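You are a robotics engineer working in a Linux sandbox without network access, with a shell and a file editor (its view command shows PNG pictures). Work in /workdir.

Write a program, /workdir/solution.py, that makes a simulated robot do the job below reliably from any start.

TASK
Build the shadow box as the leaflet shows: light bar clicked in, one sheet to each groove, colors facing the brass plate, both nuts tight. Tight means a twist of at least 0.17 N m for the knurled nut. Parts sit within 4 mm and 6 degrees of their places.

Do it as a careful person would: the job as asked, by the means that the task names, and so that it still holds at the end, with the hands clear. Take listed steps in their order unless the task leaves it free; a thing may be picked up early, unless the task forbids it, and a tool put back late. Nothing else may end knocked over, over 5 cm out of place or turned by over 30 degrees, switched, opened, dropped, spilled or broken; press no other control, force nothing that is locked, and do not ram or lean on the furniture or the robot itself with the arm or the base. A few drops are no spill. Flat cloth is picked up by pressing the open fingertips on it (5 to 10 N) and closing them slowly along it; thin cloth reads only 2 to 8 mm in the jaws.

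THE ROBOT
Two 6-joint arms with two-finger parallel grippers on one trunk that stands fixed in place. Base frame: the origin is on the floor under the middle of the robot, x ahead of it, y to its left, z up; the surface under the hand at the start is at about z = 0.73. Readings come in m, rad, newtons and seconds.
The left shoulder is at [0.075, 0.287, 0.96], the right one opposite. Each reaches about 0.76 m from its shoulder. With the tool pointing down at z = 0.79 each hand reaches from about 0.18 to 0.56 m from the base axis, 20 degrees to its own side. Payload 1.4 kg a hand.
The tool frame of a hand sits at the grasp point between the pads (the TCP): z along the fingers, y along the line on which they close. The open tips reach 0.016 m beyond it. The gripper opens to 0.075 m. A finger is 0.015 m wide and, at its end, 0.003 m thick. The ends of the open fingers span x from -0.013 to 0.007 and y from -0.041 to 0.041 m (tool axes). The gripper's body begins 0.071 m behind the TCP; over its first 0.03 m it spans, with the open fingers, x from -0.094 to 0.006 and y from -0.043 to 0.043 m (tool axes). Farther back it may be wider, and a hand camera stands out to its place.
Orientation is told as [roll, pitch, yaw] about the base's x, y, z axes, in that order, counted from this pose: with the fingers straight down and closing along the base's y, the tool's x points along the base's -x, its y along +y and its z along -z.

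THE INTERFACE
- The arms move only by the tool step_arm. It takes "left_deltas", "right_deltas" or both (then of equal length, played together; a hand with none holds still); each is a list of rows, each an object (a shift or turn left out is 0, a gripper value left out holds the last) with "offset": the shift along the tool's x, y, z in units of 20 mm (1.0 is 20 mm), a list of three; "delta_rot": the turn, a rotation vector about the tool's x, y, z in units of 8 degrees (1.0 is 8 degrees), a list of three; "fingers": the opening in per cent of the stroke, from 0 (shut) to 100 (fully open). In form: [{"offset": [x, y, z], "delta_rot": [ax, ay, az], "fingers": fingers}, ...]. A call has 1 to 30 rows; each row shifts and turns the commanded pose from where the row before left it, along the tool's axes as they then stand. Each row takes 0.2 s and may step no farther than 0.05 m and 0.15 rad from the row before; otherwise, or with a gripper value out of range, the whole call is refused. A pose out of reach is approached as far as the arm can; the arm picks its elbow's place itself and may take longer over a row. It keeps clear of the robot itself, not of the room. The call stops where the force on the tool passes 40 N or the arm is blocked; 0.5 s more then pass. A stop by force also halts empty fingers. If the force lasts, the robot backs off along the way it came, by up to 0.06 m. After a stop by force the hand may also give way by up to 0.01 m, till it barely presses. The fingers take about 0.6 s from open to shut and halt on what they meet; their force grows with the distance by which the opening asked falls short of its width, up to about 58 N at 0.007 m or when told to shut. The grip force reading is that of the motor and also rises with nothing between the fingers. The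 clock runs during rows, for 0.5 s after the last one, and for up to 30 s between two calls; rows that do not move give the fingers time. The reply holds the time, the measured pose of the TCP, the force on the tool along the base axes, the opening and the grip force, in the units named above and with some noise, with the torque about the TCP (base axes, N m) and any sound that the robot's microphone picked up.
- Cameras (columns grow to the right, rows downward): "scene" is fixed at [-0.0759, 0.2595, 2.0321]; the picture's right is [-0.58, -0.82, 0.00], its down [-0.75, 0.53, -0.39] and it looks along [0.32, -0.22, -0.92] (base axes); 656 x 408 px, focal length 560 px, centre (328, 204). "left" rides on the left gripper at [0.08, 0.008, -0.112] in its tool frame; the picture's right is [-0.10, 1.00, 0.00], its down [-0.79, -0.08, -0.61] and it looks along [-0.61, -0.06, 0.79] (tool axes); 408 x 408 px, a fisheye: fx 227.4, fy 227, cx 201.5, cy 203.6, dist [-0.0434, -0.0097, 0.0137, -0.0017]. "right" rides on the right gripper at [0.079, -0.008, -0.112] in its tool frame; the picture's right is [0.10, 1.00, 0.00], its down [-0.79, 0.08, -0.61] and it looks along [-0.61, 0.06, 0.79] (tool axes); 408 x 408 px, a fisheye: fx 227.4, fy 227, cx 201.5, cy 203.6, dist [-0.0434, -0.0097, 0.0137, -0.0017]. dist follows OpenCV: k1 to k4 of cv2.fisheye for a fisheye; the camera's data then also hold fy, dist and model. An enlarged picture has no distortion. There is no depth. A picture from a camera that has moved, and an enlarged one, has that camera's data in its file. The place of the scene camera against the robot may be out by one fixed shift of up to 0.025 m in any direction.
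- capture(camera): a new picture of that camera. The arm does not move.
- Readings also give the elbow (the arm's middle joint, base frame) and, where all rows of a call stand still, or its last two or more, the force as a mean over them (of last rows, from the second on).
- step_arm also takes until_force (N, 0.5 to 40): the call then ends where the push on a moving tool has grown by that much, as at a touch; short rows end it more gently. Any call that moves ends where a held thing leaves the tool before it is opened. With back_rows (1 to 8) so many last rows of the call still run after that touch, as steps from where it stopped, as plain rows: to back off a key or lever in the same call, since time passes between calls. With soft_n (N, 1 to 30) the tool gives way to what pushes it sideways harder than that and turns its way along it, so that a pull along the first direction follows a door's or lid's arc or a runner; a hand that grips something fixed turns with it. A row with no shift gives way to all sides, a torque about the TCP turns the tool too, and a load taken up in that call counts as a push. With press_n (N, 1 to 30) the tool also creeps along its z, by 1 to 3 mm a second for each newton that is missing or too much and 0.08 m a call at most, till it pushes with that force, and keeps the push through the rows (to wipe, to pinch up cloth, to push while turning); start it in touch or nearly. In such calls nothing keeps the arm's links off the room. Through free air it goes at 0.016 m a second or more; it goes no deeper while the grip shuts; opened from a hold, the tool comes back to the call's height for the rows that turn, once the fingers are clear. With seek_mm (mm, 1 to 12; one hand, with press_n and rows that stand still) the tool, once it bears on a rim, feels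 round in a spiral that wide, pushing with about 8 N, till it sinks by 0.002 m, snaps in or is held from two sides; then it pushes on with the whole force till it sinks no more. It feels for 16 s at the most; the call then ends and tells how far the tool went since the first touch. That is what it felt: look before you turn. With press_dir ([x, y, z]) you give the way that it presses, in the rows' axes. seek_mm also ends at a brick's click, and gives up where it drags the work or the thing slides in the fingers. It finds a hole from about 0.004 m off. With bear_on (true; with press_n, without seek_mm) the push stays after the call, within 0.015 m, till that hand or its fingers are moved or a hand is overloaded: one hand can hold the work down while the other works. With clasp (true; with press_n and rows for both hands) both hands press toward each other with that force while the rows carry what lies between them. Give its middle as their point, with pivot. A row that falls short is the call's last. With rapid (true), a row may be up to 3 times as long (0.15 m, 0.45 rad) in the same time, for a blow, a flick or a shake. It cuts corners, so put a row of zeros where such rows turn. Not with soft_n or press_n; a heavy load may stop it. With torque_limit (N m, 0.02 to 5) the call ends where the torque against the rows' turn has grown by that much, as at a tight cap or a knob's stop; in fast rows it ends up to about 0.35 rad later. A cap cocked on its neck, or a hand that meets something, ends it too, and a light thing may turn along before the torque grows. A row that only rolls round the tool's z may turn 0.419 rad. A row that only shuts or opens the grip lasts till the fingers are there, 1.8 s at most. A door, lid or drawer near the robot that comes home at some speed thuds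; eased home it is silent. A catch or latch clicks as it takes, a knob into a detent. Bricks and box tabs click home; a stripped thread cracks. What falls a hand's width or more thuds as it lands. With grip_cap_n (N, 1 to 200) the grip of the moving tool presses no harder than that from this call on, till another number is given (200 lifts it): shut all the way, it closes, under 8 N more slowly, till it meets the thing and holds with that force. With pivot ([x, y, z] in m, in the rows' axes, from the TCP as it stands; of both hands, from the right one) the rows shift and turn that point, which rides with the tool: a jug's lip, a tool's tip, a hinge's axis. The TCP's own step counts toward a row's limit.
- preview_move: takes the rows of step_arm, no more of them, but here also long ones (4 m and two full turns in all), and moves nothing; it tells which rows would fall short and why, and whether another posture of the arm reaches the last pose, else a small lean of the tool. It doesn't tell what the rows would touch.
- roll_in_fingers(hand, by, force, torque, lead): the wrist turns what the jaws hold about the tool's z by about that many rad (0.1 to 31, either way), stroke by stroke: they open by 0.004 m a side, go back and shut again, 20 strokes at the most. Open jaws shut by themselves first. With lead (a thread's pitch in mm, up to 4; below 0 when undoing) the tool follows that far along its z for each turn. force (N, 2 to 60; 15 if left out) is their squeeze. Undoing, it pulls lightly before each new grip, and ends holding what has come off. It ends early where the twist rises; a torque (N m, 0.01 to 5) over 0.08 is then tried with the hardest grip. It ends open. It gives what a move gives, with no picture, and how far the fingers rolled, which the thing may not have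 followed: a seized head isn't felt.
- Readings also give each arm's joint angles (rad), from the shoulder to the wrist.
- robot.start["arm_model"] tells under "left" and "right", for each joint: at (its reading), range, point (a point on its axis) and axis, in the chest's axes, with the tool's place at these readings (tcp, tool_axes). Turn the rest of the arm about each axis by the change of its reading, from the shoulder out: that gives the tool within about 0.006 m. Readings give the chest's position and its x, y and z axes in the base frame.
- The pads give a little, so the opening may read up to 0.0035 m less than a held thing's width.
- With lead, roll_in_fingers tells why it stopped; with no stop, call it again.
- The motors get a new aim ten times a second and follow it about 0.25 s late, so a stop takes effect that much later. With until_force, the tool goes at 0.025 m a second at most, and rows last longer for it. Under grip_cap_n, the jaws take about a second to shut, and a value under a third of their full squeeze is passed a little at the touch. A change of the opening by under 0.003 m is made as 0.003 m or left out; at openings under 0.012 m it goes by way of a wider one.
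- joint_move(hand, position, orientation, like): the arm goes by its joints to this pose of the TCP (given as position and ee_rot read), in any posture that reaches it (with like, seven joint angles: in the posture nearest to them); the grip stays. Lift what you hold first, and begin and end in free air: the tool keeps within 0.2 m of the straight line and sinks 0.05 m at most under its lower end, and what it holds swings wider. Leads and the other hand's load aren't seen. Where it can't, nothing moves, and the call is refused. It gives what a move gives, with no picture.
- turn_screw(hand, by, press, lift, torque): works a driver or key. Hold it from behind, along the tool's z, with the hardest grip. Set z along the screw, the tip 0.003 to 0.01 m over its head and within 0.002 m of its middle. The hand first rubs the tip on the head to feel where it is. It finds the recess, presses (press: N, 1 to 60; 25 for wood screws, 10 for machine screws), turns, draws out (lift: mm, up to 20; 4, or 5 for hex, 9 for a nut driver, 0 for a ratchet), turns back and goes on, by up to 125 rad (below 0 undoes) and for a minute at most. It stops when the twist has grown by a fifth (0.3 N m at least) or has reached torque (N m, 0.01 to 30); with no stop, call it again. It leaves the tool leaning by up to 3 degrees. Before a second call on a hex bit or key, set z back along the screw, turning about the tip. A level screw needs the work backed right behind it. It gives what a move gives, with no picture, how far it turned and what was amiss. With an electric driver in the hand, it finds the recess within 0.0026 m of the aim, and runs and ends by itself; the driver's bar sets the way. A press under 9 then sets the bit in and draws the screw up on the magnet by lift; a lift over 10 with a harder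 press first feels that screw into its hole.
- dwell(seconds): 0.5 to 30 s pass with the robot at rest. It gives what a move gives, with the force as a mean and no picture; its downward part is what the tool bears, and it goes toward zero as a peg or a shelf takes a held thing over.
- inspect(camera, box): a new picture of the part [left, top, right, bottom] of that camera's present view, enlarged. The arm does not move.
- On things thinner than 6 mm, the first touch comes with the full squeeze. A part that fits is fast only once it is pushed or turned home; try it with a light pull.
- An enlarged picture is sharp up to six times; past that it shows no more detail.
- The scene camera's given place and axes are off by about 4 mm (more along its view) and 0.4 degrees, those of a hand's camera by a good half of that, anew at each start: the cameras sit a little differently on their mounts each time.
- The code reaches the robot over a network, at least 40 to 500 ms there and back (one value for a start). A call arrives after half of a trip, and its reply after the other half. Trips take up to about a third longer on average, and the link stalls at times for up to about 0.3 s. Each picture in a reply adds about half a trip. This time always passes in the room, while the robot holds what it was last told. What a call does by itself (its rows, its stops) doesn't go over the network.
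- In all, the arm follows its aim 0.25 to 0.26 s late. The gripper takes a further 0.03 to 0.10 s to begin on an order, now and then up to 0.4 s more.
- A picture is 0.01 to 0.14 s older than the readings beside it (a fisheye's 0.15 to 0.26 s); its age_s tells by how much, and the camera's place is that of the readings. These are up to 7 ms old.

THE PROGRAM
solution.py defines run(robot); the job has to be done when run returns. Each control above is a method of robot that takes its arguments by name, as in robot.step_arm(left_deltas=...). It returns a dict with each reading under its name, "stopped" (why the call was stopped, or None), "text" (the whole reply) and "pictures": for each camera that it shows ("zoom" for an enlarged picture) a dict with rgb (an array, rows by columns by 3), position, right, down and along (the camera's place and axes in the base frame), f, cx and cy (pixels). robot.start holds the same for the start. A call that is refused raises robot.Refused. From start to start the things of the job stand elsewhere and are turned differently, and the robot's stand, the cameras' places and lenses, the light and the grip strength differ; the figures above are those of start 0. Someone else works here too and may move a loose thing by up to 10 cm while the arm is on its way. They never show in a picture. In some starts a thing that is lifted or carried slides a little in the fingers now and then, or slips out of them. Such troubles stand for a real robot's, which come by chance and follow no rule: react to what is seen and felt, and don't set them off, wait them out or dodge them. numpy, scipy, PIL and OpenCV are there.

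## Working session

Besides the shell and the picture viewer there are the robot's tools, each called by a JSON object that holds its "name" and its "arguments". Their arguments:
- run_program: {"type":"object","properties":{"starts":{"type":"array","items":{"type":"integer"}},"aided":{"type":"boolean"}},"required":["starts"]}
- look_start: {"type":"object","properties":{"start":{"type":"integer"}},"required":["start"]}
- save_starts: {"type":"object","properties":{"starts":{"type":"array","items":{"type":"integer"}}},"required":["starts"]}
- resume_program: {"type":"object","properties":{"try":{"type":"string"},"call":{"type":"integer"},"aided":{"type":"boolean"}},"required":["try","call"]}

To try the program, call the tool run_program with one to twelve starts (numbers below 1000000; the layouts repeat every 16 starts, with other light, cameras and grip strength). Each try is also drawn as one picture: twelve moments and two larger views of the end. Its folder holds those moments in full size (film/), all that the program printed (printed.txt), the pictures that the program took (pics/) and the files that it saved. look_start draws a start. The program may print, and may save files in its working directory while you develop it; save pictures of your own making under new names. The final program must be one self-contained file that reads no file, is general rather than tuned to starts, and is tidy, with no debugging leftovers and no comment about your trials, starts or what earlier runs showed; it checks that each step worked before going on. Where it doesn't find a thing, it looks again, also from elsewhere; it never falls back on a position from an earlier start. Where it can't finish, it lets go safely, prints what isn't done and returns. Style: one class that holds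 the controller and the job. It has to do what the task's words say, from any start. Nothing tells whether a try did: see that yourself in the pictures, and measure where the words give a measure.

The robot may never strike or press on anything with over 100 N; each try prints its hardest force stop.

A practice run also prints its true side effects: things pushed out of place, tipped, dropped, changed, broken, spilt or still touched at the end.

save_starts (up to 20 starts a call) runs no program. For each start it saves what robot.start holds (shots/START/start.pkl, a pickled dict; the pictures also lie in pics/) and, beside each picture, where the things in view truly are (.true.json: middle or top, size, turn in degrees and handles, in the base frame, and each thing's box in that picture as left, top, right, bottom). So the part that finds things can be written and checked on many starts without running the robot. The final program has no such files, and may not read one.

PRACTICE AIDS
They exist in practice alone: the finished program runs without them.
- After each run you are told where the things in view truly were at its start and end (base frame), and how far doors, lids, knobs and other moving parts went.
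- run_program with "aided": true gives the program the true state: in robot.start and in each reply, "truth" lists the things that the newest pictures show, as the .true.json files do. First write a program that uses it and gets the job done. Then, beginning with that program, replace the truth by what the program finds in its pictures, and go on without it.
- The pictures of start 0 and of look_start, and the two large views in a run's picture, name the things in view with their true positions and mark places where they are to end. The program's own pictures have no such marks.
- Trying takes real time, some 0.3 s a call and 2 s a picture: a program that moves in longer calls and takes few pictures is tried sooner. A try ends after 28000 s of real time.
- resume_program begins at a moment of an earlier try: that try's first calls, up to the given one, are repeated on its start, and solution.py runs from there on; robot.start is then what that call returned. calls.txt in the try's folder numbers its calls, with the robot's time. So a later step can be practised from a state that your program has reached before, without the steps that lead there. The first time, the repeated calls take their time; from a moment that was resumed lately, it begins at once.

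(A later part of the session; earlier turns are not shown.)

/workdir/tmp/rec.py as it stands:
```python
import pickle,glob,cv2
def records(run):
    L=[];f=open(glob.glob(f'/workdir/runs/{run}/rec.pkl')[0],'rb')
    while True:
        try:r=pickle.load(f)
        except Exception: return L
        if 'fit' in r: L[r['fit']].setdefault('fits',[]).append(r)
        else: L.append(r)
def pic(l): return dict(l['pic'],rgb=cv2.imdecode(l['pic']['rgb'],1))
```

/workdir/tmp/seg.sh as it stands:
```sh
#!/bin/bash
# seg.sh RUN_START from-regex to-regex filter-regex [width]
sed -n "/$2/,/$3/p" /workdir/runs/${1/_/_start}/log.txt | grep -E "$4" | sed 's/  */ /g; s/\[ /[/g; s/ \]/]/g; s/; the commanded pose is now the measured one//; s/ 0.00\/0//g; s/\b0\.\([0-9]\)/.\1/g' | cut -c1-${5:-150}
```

```bash
cd /workdir && tmp/seg.sh 048_2 'turn the plinth' 'missed the light bar' 'see|pick|grip|!!|truth|front|step_arm|move|DROP' 130 | grep -v "grooved\|paper-cut\|shadow box" | head -14; echo; tmp/seg.sh 048_2 'missed the light bar' 'set in the right' '!!|pick|front\[|truth.*light' 150 | head -24; echo; tmp/seg.sh 048_4 'set in the right' 'the end' 'see|pick|!!|truth.*groov|front\[|step_arm|DROP|grip left .0|lag \[-?[0-9][0-9]' 150 | head -50
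```

```text
 grip right 16.0 -> 15.8 (0 N)
 move#100 right rows 23 at [383 -372 794] lag [.6 -1.6 .6 -.1 -.1 .2] F [-.5 .7 1.1] Tz -.07 gap 15.8
 see[47] right q0.80 n274 s0.8 light bar [1.4 -2.4 -.7] [.09 .05 -.05] 
 move#102 right rows 6 at [381 -368 778] lag [-3.4 1. -2. -0. .7 -.3] F [-1.5 -.6 1.3] Tz .02 gap 15.8
 see[48] right q0.78 n206 s1.5 light bar [1.3 -.3 -.1] [.01 .07 .27] 
 truth#104 light bar [383 -355 739 -93 90]
 move#104 right rows 7 at [386 -367 761] lag [1.3 0. 3. -.1 -.1 .2] F [-1.7 .2 5.1] Tz .00 gap 15.8
 truth#105 light bar [389 -354 739 -88 90]
 grip right .0 -> .0 (39 N)
 truth#106 light bar [395 -355 739 -88 90]
 grip right 16.0 -> 16.1 (0 N)
!! light bar: the fingers have missed the light bar @fit_bar>take>take_hold

!! light bar: the fingers have missed the light bar @fit_bar>take>take_hold
 pick[50] right wood tray at [357. -350. 730.] -87 .80 ev 224/16
 pick[54] right light bar at [406. -350. 751.] -86 .20 .58 .59 .34 .45 .35 .00 .00 ev 102/39
 front[60] light bar 93.0 55/.46 76/.60
!! light bar: something holds the right arm back @fit_bar>take>set_right>take_up>take_hold>glide>play>play
 front[63] light bar 93.0 79/.63 54/.45
 truth#156 light bar [394 -355 838 -88 90]
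!! light bar: the right arm has stopped: out of reach @fit_bar>take>set_right>pass_on>meet>travel>swing>play>play
 truth#159 light bar [390 -353 739 -91 90]
 pick[69] right light bar at [401. -349. 751.] -90 .36 .25 .72 ev 106/84
 front[70] light bar 89.0 38/.39 73/.61
!! light bar: the fingers have missed the light bar @fit_bar>take>set_right>take_up>take_hold
 pick[74] right light bar at [383. -351. 750.] 91 .75 ev 110/99
 front[75] light bar 89.0 76/.60 41/.40
 truth#202 light bar [396 -352 739 -88 90]
!! light bar: the fingers have missed the light bar @fit_bar>take>set_right>take_up>take_hold
!! right side: the left arm has stopped: out of reach @fit_side>take_to>take>rise>glide>play>play
 pick[81] left right side at [431. 151. 735.] -89 .66 .13 .27 .13 .24 .27 .18 .31 .23 .27 .29 .23 .16 .20 .15 .15 .32 .20 .30 .19 .30 .14 .08 .28 .08 

 see[90] left q0.73/.73 n263 s0.8 left side [2.8 -1.9 -.2] [-0. .37 .01] 
 see[91] left q0.85 n204 s0.6 left side [-.4 -.2 .1] [-.03 -.02 -.05] 
 truth#265 grooved side [386 194 848 -90 0]
 #267 DROPPED
!! left side: the left arm has stopped: out of reach @fit_side>bring>bring>travel>swing>play>play
 truth#268 grooved side [390 228 804 -90 32]
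 pick[100] left left side at [461. 222. 746.] -93 .16 .22 .21 .24 .26 .22 .26 .71 ev 61/61
 front[101] left side -147.0 28/.50 16/.50
 see[102] right q0.58/.52/.51/.41/.55 n138 s3.1 left side [13.8 8.5 .6] [.21 -.27 -.14] 
 see[103] right q0.37/.71/.61/.19/.43 n220 s4.8 left side [-2. -2.5 -1.9] [-.15 .19 -4.1] 
 truth#295 grooved side [389 237 804 -91 32]
!! left side: the fingers have missed the left side @fit_side>take_to>take>set_right>take_up>take_hold
 pick[112] left left side NONE .38 .36 .14 .22 .16 .15 .28 .55 .28 .13 .39 .16 .16 .54 .32 .09 .39 .17 .26 .39 .22 .17 .37 .46 .31 .40 .13 .06 ev 34/2
 pick[134] left left side at [324. 227. 735.] 101 .68 .39 .29 .22 .35 .21 .31 .30 .26 .20 .20 .43 .23 .15 .42 .14 .26 .25 .18 .41 .26 .17 .68 .12 .12 
 front[160] left side -155.0 57/.48 7/.33
!! left side: the fingers do not get round the left side @fit_side>take_to>take>set_right>take_up
 pick[162] left left side NONE .49 .28 .24 .21 .25 .14 .18 .31 .24 .17 .33 .43 .20 .34 .50 .09 .42 .43 .20 .30 .09 .20 .47 .38 .18 .40 .31 .33 .47 ev 
 pick[205] left left side NONE .35 .33 .25 .30 .27 .28 .23 .39 .29 .21 .26 .12 .26 .49 .09 .24 .35 .27 .14 .38 .41 .34 .31 .17 .40 .11 .22 .10 ev 44/4
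 pick[239] left left side at [506. 432. 739.] 170 .49 .05 .21 .12 .09 .19 .19 .56 .25 .17 .45 .37 .39 .41 .08 .31 .15 .00 .65 .24 .16 .44 .37 .30 .38 
 front[249] left side -64.0 27/.30 41/.26
!! left side: the fingers do not get round the left side @fit_side>take_to>take>set_right>take_up
 pick[266] left left side at [627. 431. 737.] 174 .41 .49 .27 .26 .19 .58 .29 .44 .25 .24 .40 .32 .00 .27 .38 .60 .12 .48 .52 .21 .10 .43 .29 .25 .14 
 front[279] left side 37.0 -45/.11 -43/.13
 grip left 30.0 -> 30.2 (0 N)
 see[280] left q0.11/.24/.12/.00/.00 n120 s4.1 FAIL left side [-0. 0. 0.] [0. -0. -0.] 
!! left side: the left side is not where it was @fit_side>take_to>take>set_right>take_up>take_hold
```

```bash
cd /workdir && cat tmp/w.py | head -30; python3 tmp/w.py 3 0.8 048_4=92,100,101 048_2=54,69,74
```

```text
import sys,cv2,numpy as np;sys.path.insert(0,'/workdir/tmp')
from rec import *
# w.py ncols scale run:sel,sel ... [raw] : pictures with the best fit's marks
n=int(sys.argv[1]);S=int(408*float(sys.argv[2]));ims=[]
for a in sys.argv[3:]:
  if a=='raw': continue
  run,ws=a.split('=');L=records(run.replace('_','_start'));sel=[]
  for w in ws.split(','):
    if w[0].isdigit() or w[0]=='-':
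        a=w.split(':');sel+=[i%len(L) for i in range(int(a[0]),int(a[-1])+1)]
    else: sel+=[i for i,l in enumerate(L) if l['tag']==w]
  for i in sel:
    im=pic(L[i])['rgb'][...,::-1];k=S/max(im.shape[:2])
    im=cv2.resize((255*(im/255.)**.8).astype(np.uint8),None,fx=k,fy=k,interpolation=cv2.INTER_CUBIC)
    for f in sorted(L[i].get('fits',[]),key=lambda f:f['q'])[-1:] if 'raw' not in sys.argv else []:
        if f['px'] is not None:
            for p,h in zip(f['px'],f['hits']): cv2.circle(im,(int(p[0]*k*16-8),int(p[1]*k*16-8)),12,(0,255,0) if h>.4 else (0,0,255),-1,cv2.LINE_AA,4)
    im=np.pad(im,((0,S-im.shape[0]),(0,S-im.shape[1]),(0,0)));cv2.putText(im,f"{run[4:]}:{i} {L[i]['cam'][0]} {L[i]['tag']}",(4,16),0,.5,(255,0,255),1);ims.append(im)
ims+=[ims[0]*0]*(-len(ims)%n)
cv2.imwrite('/workdir/tmp/m.png',np.vstack([np.hstack(ims[i:i+n]) for i in range(0,len(ims),n)]))
```

View /workdir/tmp/m.png

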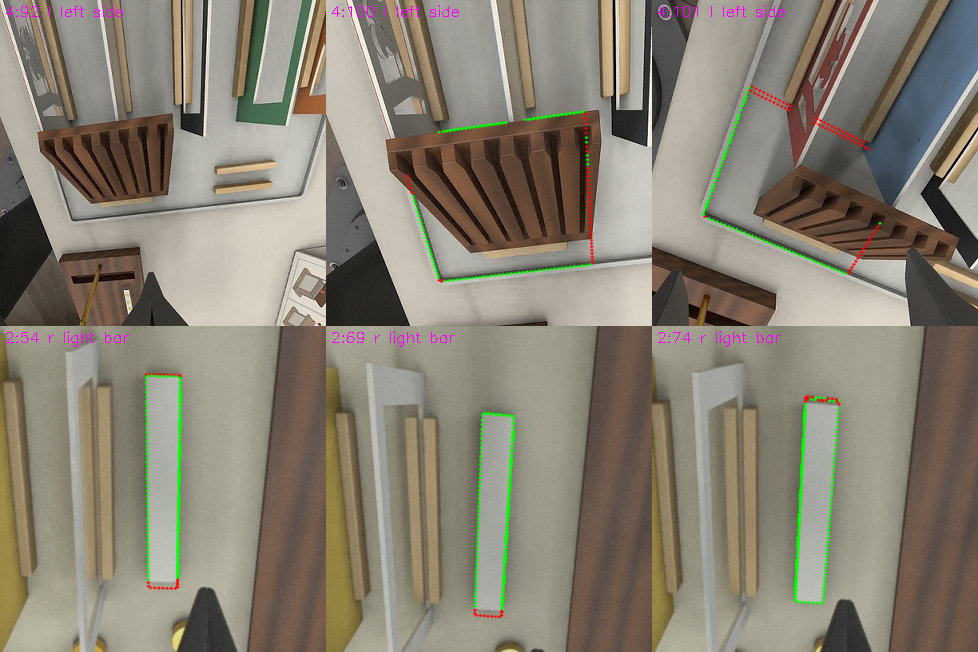

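```bash
cd /workdir && ls && wc -l src/*.py && cat src/h_hold.py
```

```text
__pycache__
dev
pics
runs
shots
solution.py
src
start0
tmp
   213 src/a_math.py
   180 src/b_shapes.py
   153 src/c_vision.py
   339 src/d_filter.py
   124 src/e_motion.py
   144 src/f_plan.py
   215 src/g_find.py
   237 src/h_hold.py
   122 src/i_seat.py
   201 src/j_steps.py
    76 src/k_main.py
  2004 total

    # ------------------------------------------------------------ taking hold

    def holds(self, hand, name):
        """Tells if the fingers' gap is the part's width, whichever way it is held."""
        form = self.parts[name].form
        closing = self.where(hand)[:3, 1] @ self.where(name)[:3, :3]
        width = np.ptp(form.corners[:, 2]) if abs(closing[2]) > 0.9 else form.width
        return max(width - 3.5 * MM, 0.6 * MM) < self.arms[hand].gap < width + 2 * MM

    def take_hold(self, hand, name, grasp, gap, way=Z, start=0.035):
        """Brings the open fingers round a part, looking at it on the way, and shuts them."""
        way = self.where(name)[:3, :3] @ way
        strays = [(name, spread(k, k, k, 0.7 * k, 0.7 * k, 0.7 * k)) for k in (6, 10, 14)
                  if name in self.strayed | self.toppled]
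        self.grip(hand, gap)
        self.travel(hand, frame(start * way) @ self.where(name) @ grasp)
        for height in [*np.arange(0.022, start, 0.03)[::-1], 0]:
            doubt = 4 if height else 1
            self.loosen(name, spread(doubt, doubt, doubt / 4, yaw=doubt / 2))
            if not self.look(hand, name, strays=strays):
                raise Setback(f"the {name} is not where it was", name)
            self.glide(hand, frame(height * way) @ self.where(name) @ grasp, pace=0.008)
        self.grip(hand, 0)
        if not self.holds(hand, name):
            self.grip(hand, gap)
            raise Setback(f"the fingers have missed the {name}", name)

    def take_over(self, hand, name, grasp):
        """Enters a part as held: the pads have centred and squared it."""
        askew = twist_of(inverse(self.where(hand)) @ self.where(name) @ grasp)
        self.put(name, nudge(askew * (1, 0, 1, 0, 1, 0)) @ inverse(grasp), spread(), hand)
        self.loosen(name, spread(1, 0.3, 1, 0.5, 1.5, 1))
        self.unlearn(hand, WEIGHT, 0.0, 1.0)
        self.arms[hand].origin = self.where(hand)
        self.relax(hand)

    def attach(self, name, parent, doubt):
        self.put(name, inverse(self.where(parent)) @ self.where(name), doubt, parent)

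    def relax(self, hand):
        """Takes the strain out of an arm that has been held back."""
        self.play(hand, [self.arms[hand].joints])

    def rise(self, hand, height):
        """Goes up as far as the arm reaches, and takes a load out from under the robot's shelf."""
        outward = [SHELF_FRONT + 0.035 - self.outline(name)[:, 0].min() for name in self.load(hand)]
        poses = [spot(max([0, *outward]), 0, h) @ self.where(hand)
                 for h in np.arange(height, 0.025, -0.01)]
        self.glide(hand, next((pose for pose in poses if self.reaches(hand, pose, 0.04)), poses[-1]))

    def take(self, name, hand, plans, gap, height, makeshift=()):
        """Picks a part up, with the given hand if it may; returns the hand and the part's place.

        For either hand, plans lists the (cost, grasp, place) to choose from.
        """
        self.begin(name)
        if name in self.toppled:
            self.set_right(name, plans, gap, height, makeshift)
        part, here, plinth = self.parts[name], self.where(name), self.where("plinth")
        held = part.parent in HANDS
        hand = part.parent if held else hand if part.parent == "plinth" else self.nearer_hand(name)
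        self.park(OTHER[hand])
        plans = plans(hand)
        if held:
            plans = [(cost + 5 * np.linalg.norm(twist_of(part.pose @ grasp)[3:]), inverse(part.pose),
                      place) for cost, grasp, place in plans]
        options = [(cost - 0.1 * here[:3, 0] @ (plinth @ place)[:3, 0],
                    [pose @ grasp for pose in (here, lifted(here, 0.035), plinth @ place,
                                               lifted(plinth @ place, height))][2 * held:])
                   for cost, grasp, place in plans]
        _, grasp, place = plans[self.best_pose(hand, options, gap - 6 * MM, [name])[0]]
        if not held:
            self.take_hold(hand, name, grasp, gap)
            self.take_over(hand, name, grasp)
            if height:
                self.rise(hand, height)
        return hand, place

    # ------------------------------------------------------------ righting what has toppled

    def set_right(self, name, plans, gap, height, makeshift):
        """Gets a toppled part into a proper grasp, if need be by way of a makeshift one."""
        self.park_both()
        plinth, proper = self.where("plinth"), {hand: [] for hand in HANDS}
        for hand in HANDS:
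            for cost, grasp, place in plans(hand):
                option = cost, [lifted(plinth @ place, h) @ grasp for h in (0, height)]
                proper[hand].append((self.best_pose(hand, [option], gap - 6 * MM, [name])[1], grasp))
        if self.parts[name].parent not in HANDS:
            self.take_up(name, proper, makeshift, max(gap + 4 * MM, 28 * MM * (name not in SHEETS)))
        if name in self.toppled:
            self.pass_on(name, proper, gap)

    def take_up(self, name, proper, makeshift, gap):
        """Picks a toppled part up with whichever hand and grasp get round it."""
        self.find_front(self.nearer_hand(name), name)
        self.park_both()
        here, choices = self.where(name), []
        jaws = TIP - 2 * MM * Z + np.outer(np.linspace(-0.5, 0.5, 7) * gap, Y)
        for hand in HANDS:
            plans = [(cost + abs(lean) / 20, grasp, grasp @ about_tips(X * lean * DEG))
                     for cost, grasp in proper[hand] + [(1.5, grasp) for grasp in makeshift]
                     for lean in ([0] if name in LOOSE else (0, -15, 15, -30, 30))]
            pinched = self.taken(np.array([carry(here @ plan[2], jaws) for plan in plans]), name)
            options = [(cost + 10 * other.any(), [here @ pose, here @ pose @ spot(z=-0.035)])
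                       for (cost, _, pose), other in zip(plans, pinched)]
            number, cost = self.best_pose(hand, options, gap - 4 * MM, [name])
            choices.append((cost, hand, *plans[number][1:]))
        cost, hand, grasp, pose = min(choices, key=lambda choice: choice[0])
        if cost > 20:
            raise Setback(f"the fingers do not get round the {name}", name)
        self.take_hold(hand, name, pose, gap, -pose[:3, 2])
        self.take_over(hand, name, grasp)
        if any(grasp is other for _, other in proper[hand]):
            self.toppled.remove(name)
        self.rise(hand, 0.1)

    def meet(self, giver, name, grasp):
        """Holds a part out so that the other hand has room to take it by a grasp."""
        taker, hold, options = OTHER[giver], self.parts[name].pose, []
        centre = carry(hold, self.parts[name].form.corners.mean(0))
        for axes in Rotation.random(3000, self.rng).as_matrix():
            tool = frame((0.38, 0, 1.02), axes) @ frame(-centre)
            other = tool @ hold @ grasp
            inward = HANDS[giver] * (tool - other)[1, 2] + (tool + other)[2, 2]
            if inward < 0:
                postures = [self.joints_for(taker, other @ spot(z=z)) for z in (0, -0.075)]
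                arms = arm_points(giver, self.joints_for(giver, tool)), arm_points(taker, postures[0])
                wrists = np.vstack([links[-1] for links in arms])
                crowding = np.exp(max(0.17 - cdist(*arms).min(), 0.18 - wrists[:, 0].min()) / 0.015)
                options.append((inward / 2 + 3 * strain(postures) + crowding,
                                [tool, tool @ spot(z=-0.04)]))
        self.park(taker)
        self.travel(giver, options[self.best_pose(giver, options)[0]][1][0])

    def pass_on(self, name, proper, gap):
        """Hands a part over to the other hand, which takes it by one of its proper grasps."""
        giver, hold = self.parts[name].parent, self.parts[name].pose
        taker, hands = OTHER[giver], (self.things()[giver], hand_shape(round(gap / MM)))
        costs = [cost + np.exp(1 - room_between(*hands, hold @ grasp) / (5 * MM))
                 for cost, grasp in proper[taker]]
        grasp = proper[taker][np.argmin(costs)][1]
        self.meet(giver, name, grasp)
        self.take_hold(taker, name, grasp, gap, start=0.075)
        self.take_over(taker, name, grasp)
        self.toppled.remove(name)
        self.grip(giver, self.arms[giver].gap + 0.014)
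        self.glide(giver, self.where(giver) @ spot(z=-0.04))
        self.park_both()

    # ------------------------------------------------------------ sliding things over the table

    def haul(self, hand, poses):
        """Moves against friction in short legs, each led by the level force that the last took."""
        arm, last = self.arms[hand], self.where(hand)
        for pose in [*poses, poses[-1]]:
            count = int(np.linalg.norm((pose - last)[:3, 3]) / 0.022) + 1
            for k in range(count):
                give = (screws(hand, arm.joints) / STIFFNESS).T
                load = np.linalg.lstsq(give, arm.wish - arm.joints, rcond=1e-3)[0]
                lead = (give @ (load * (1, 1, 0, 1, 1, 1))).clip(-0.15, 0.15)
                goal = self.joints_for(hand, lifted(between(last, pose, (k + 1) / count), MM))
                self.play(hand, np.linspace(arm.wish, goal + 0.8 * lead, 4)[1:], free=False)
            last = pose

    def drag(self, hand, name, grasp, poses):
        """Pinches a wall of a thing and slides the thing through these poses."""
        gap = self.parts[name].form.width + 5.5 * MM
        self.take_hold(hand, name, grasp, gap)
        self.attach(name, hand, spread(1, 1, 1, 1, 1, 1))
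        try:
            self.haul(hand, [pose @ grasp for pose in poses])
        finally:
            pose = self.where(name)
            self.put(name, spot(*pose[:2, 3], TABLE, heading(pose)), spread(5, 5, yaw=4))
            self.relax(hand)
            self.grip(hand, gap)
        self.rise(hand, 0.035)
        if not self.look(hand, name):
            raise Setback(f"the {name} has not come along", name)

    def face_plinth(self):
        """Turns the plinth's brass plate to the robot, where both hands reach all of it."""
        x, y, _ = self.middle
        goal = spot(max(0.28, x - 0.135), y - np.clip(y, -0.02, 0.02), TABLE, -np.pi / 2)
        for _ in range(5):
            self.find_plinth()
            pose = self.where("plinth")
            angle = wrap(heading(goal) - heading(pose))
            if abs(angle) < 6 * DEG and np.linalg.norm((pose - goal)[:3, 3]) < 0.015:
                return
            plans = []
            for hand in HANDS:
                ways = []
                for side, midway, share in product(both(1), (0.33, 0.36, 0.39, 0.42), (1, 0.5)):
                    grasp = pinch((-20 * side, 50.8, 20.7), np.pi / 2 * (1 - side))
                    poses = [spot(max(midway, x - 0.12), y, TABLE, heading(pose) + share * angle * k)
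                             for k in np.linspace(0, 1, 9)] + [goal] * (share == 1)
                    ways.append((1 - share + abs(midway - pose[0, 3]), grasp, poses))
                options = [(cost, [lifted(p @ grasp, 0.01) for p in (lifted(pose, 0.025), pose, *poses)])
                           for cost, grasp, poses in ways]
                number, cost = self.best_pose(hand, options, 0.028, ["plinth"])
                plans.append((cost, hand, *ways[number][1:]))
            _, hand, grasp, poses = min(plans, key=lambda plan: plan[0])
            self.park(OTHER[hand])
            self.drag(hand, "plinth", grasp, poses)
        raise Setback("the plinth does not turn", "plinth")

    def slide_tray(self, hand, distance):
        """Slides a hand's tray away from the robot by its rim, or toward it."""
        name = TRAYS[hand]
        self.begin(name, hand)
        start = self.where(name)
        goal = spot(distance) @ start
        grasps = [pinch((x, y, 5.5), yaw) for x in (0, -30, 30, -56, 56, -90, 90) for y in both(158.1)
                  for yaw in (0, np.pi)]
        options = [(abs(grasp[0, 3]) * 10 + 0.3 * (carry(start, grasp[:3, 3] * distance)[0] < start[0, 3])
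                    + strain([self.joints_for(hand, goal @ grasp)]),
                    [start @ grasp, lifted(start @ grasp, 0.035)]) for grasp in grasps]
        grasp = grasps[self.best_pose(hand, options, 9 * MM, [name])[0]]
        try:
            self.drag(hand, name, grasp, [goal])
        finally:
            self.slid[hand] += (self.where(name) - start)[0, 3]

    def fetch_tray(self, hand, nearest):
        """Brings a tray to where its hand reaches the racks."""
        x = self.where(TRAYS[hand])[0, 3]
        if not nearest - 0.012 < x < 0.425:
            self.slide_tray(hand, np.clip(x, nearest, 0.41) - x)

    def return_trays(self):
        for hand in HANDS:
            while abs(self.slid[hand]) > 0.03:
                self.slide_tray(hand, -self.slid[hand])
        self.park_both()
```

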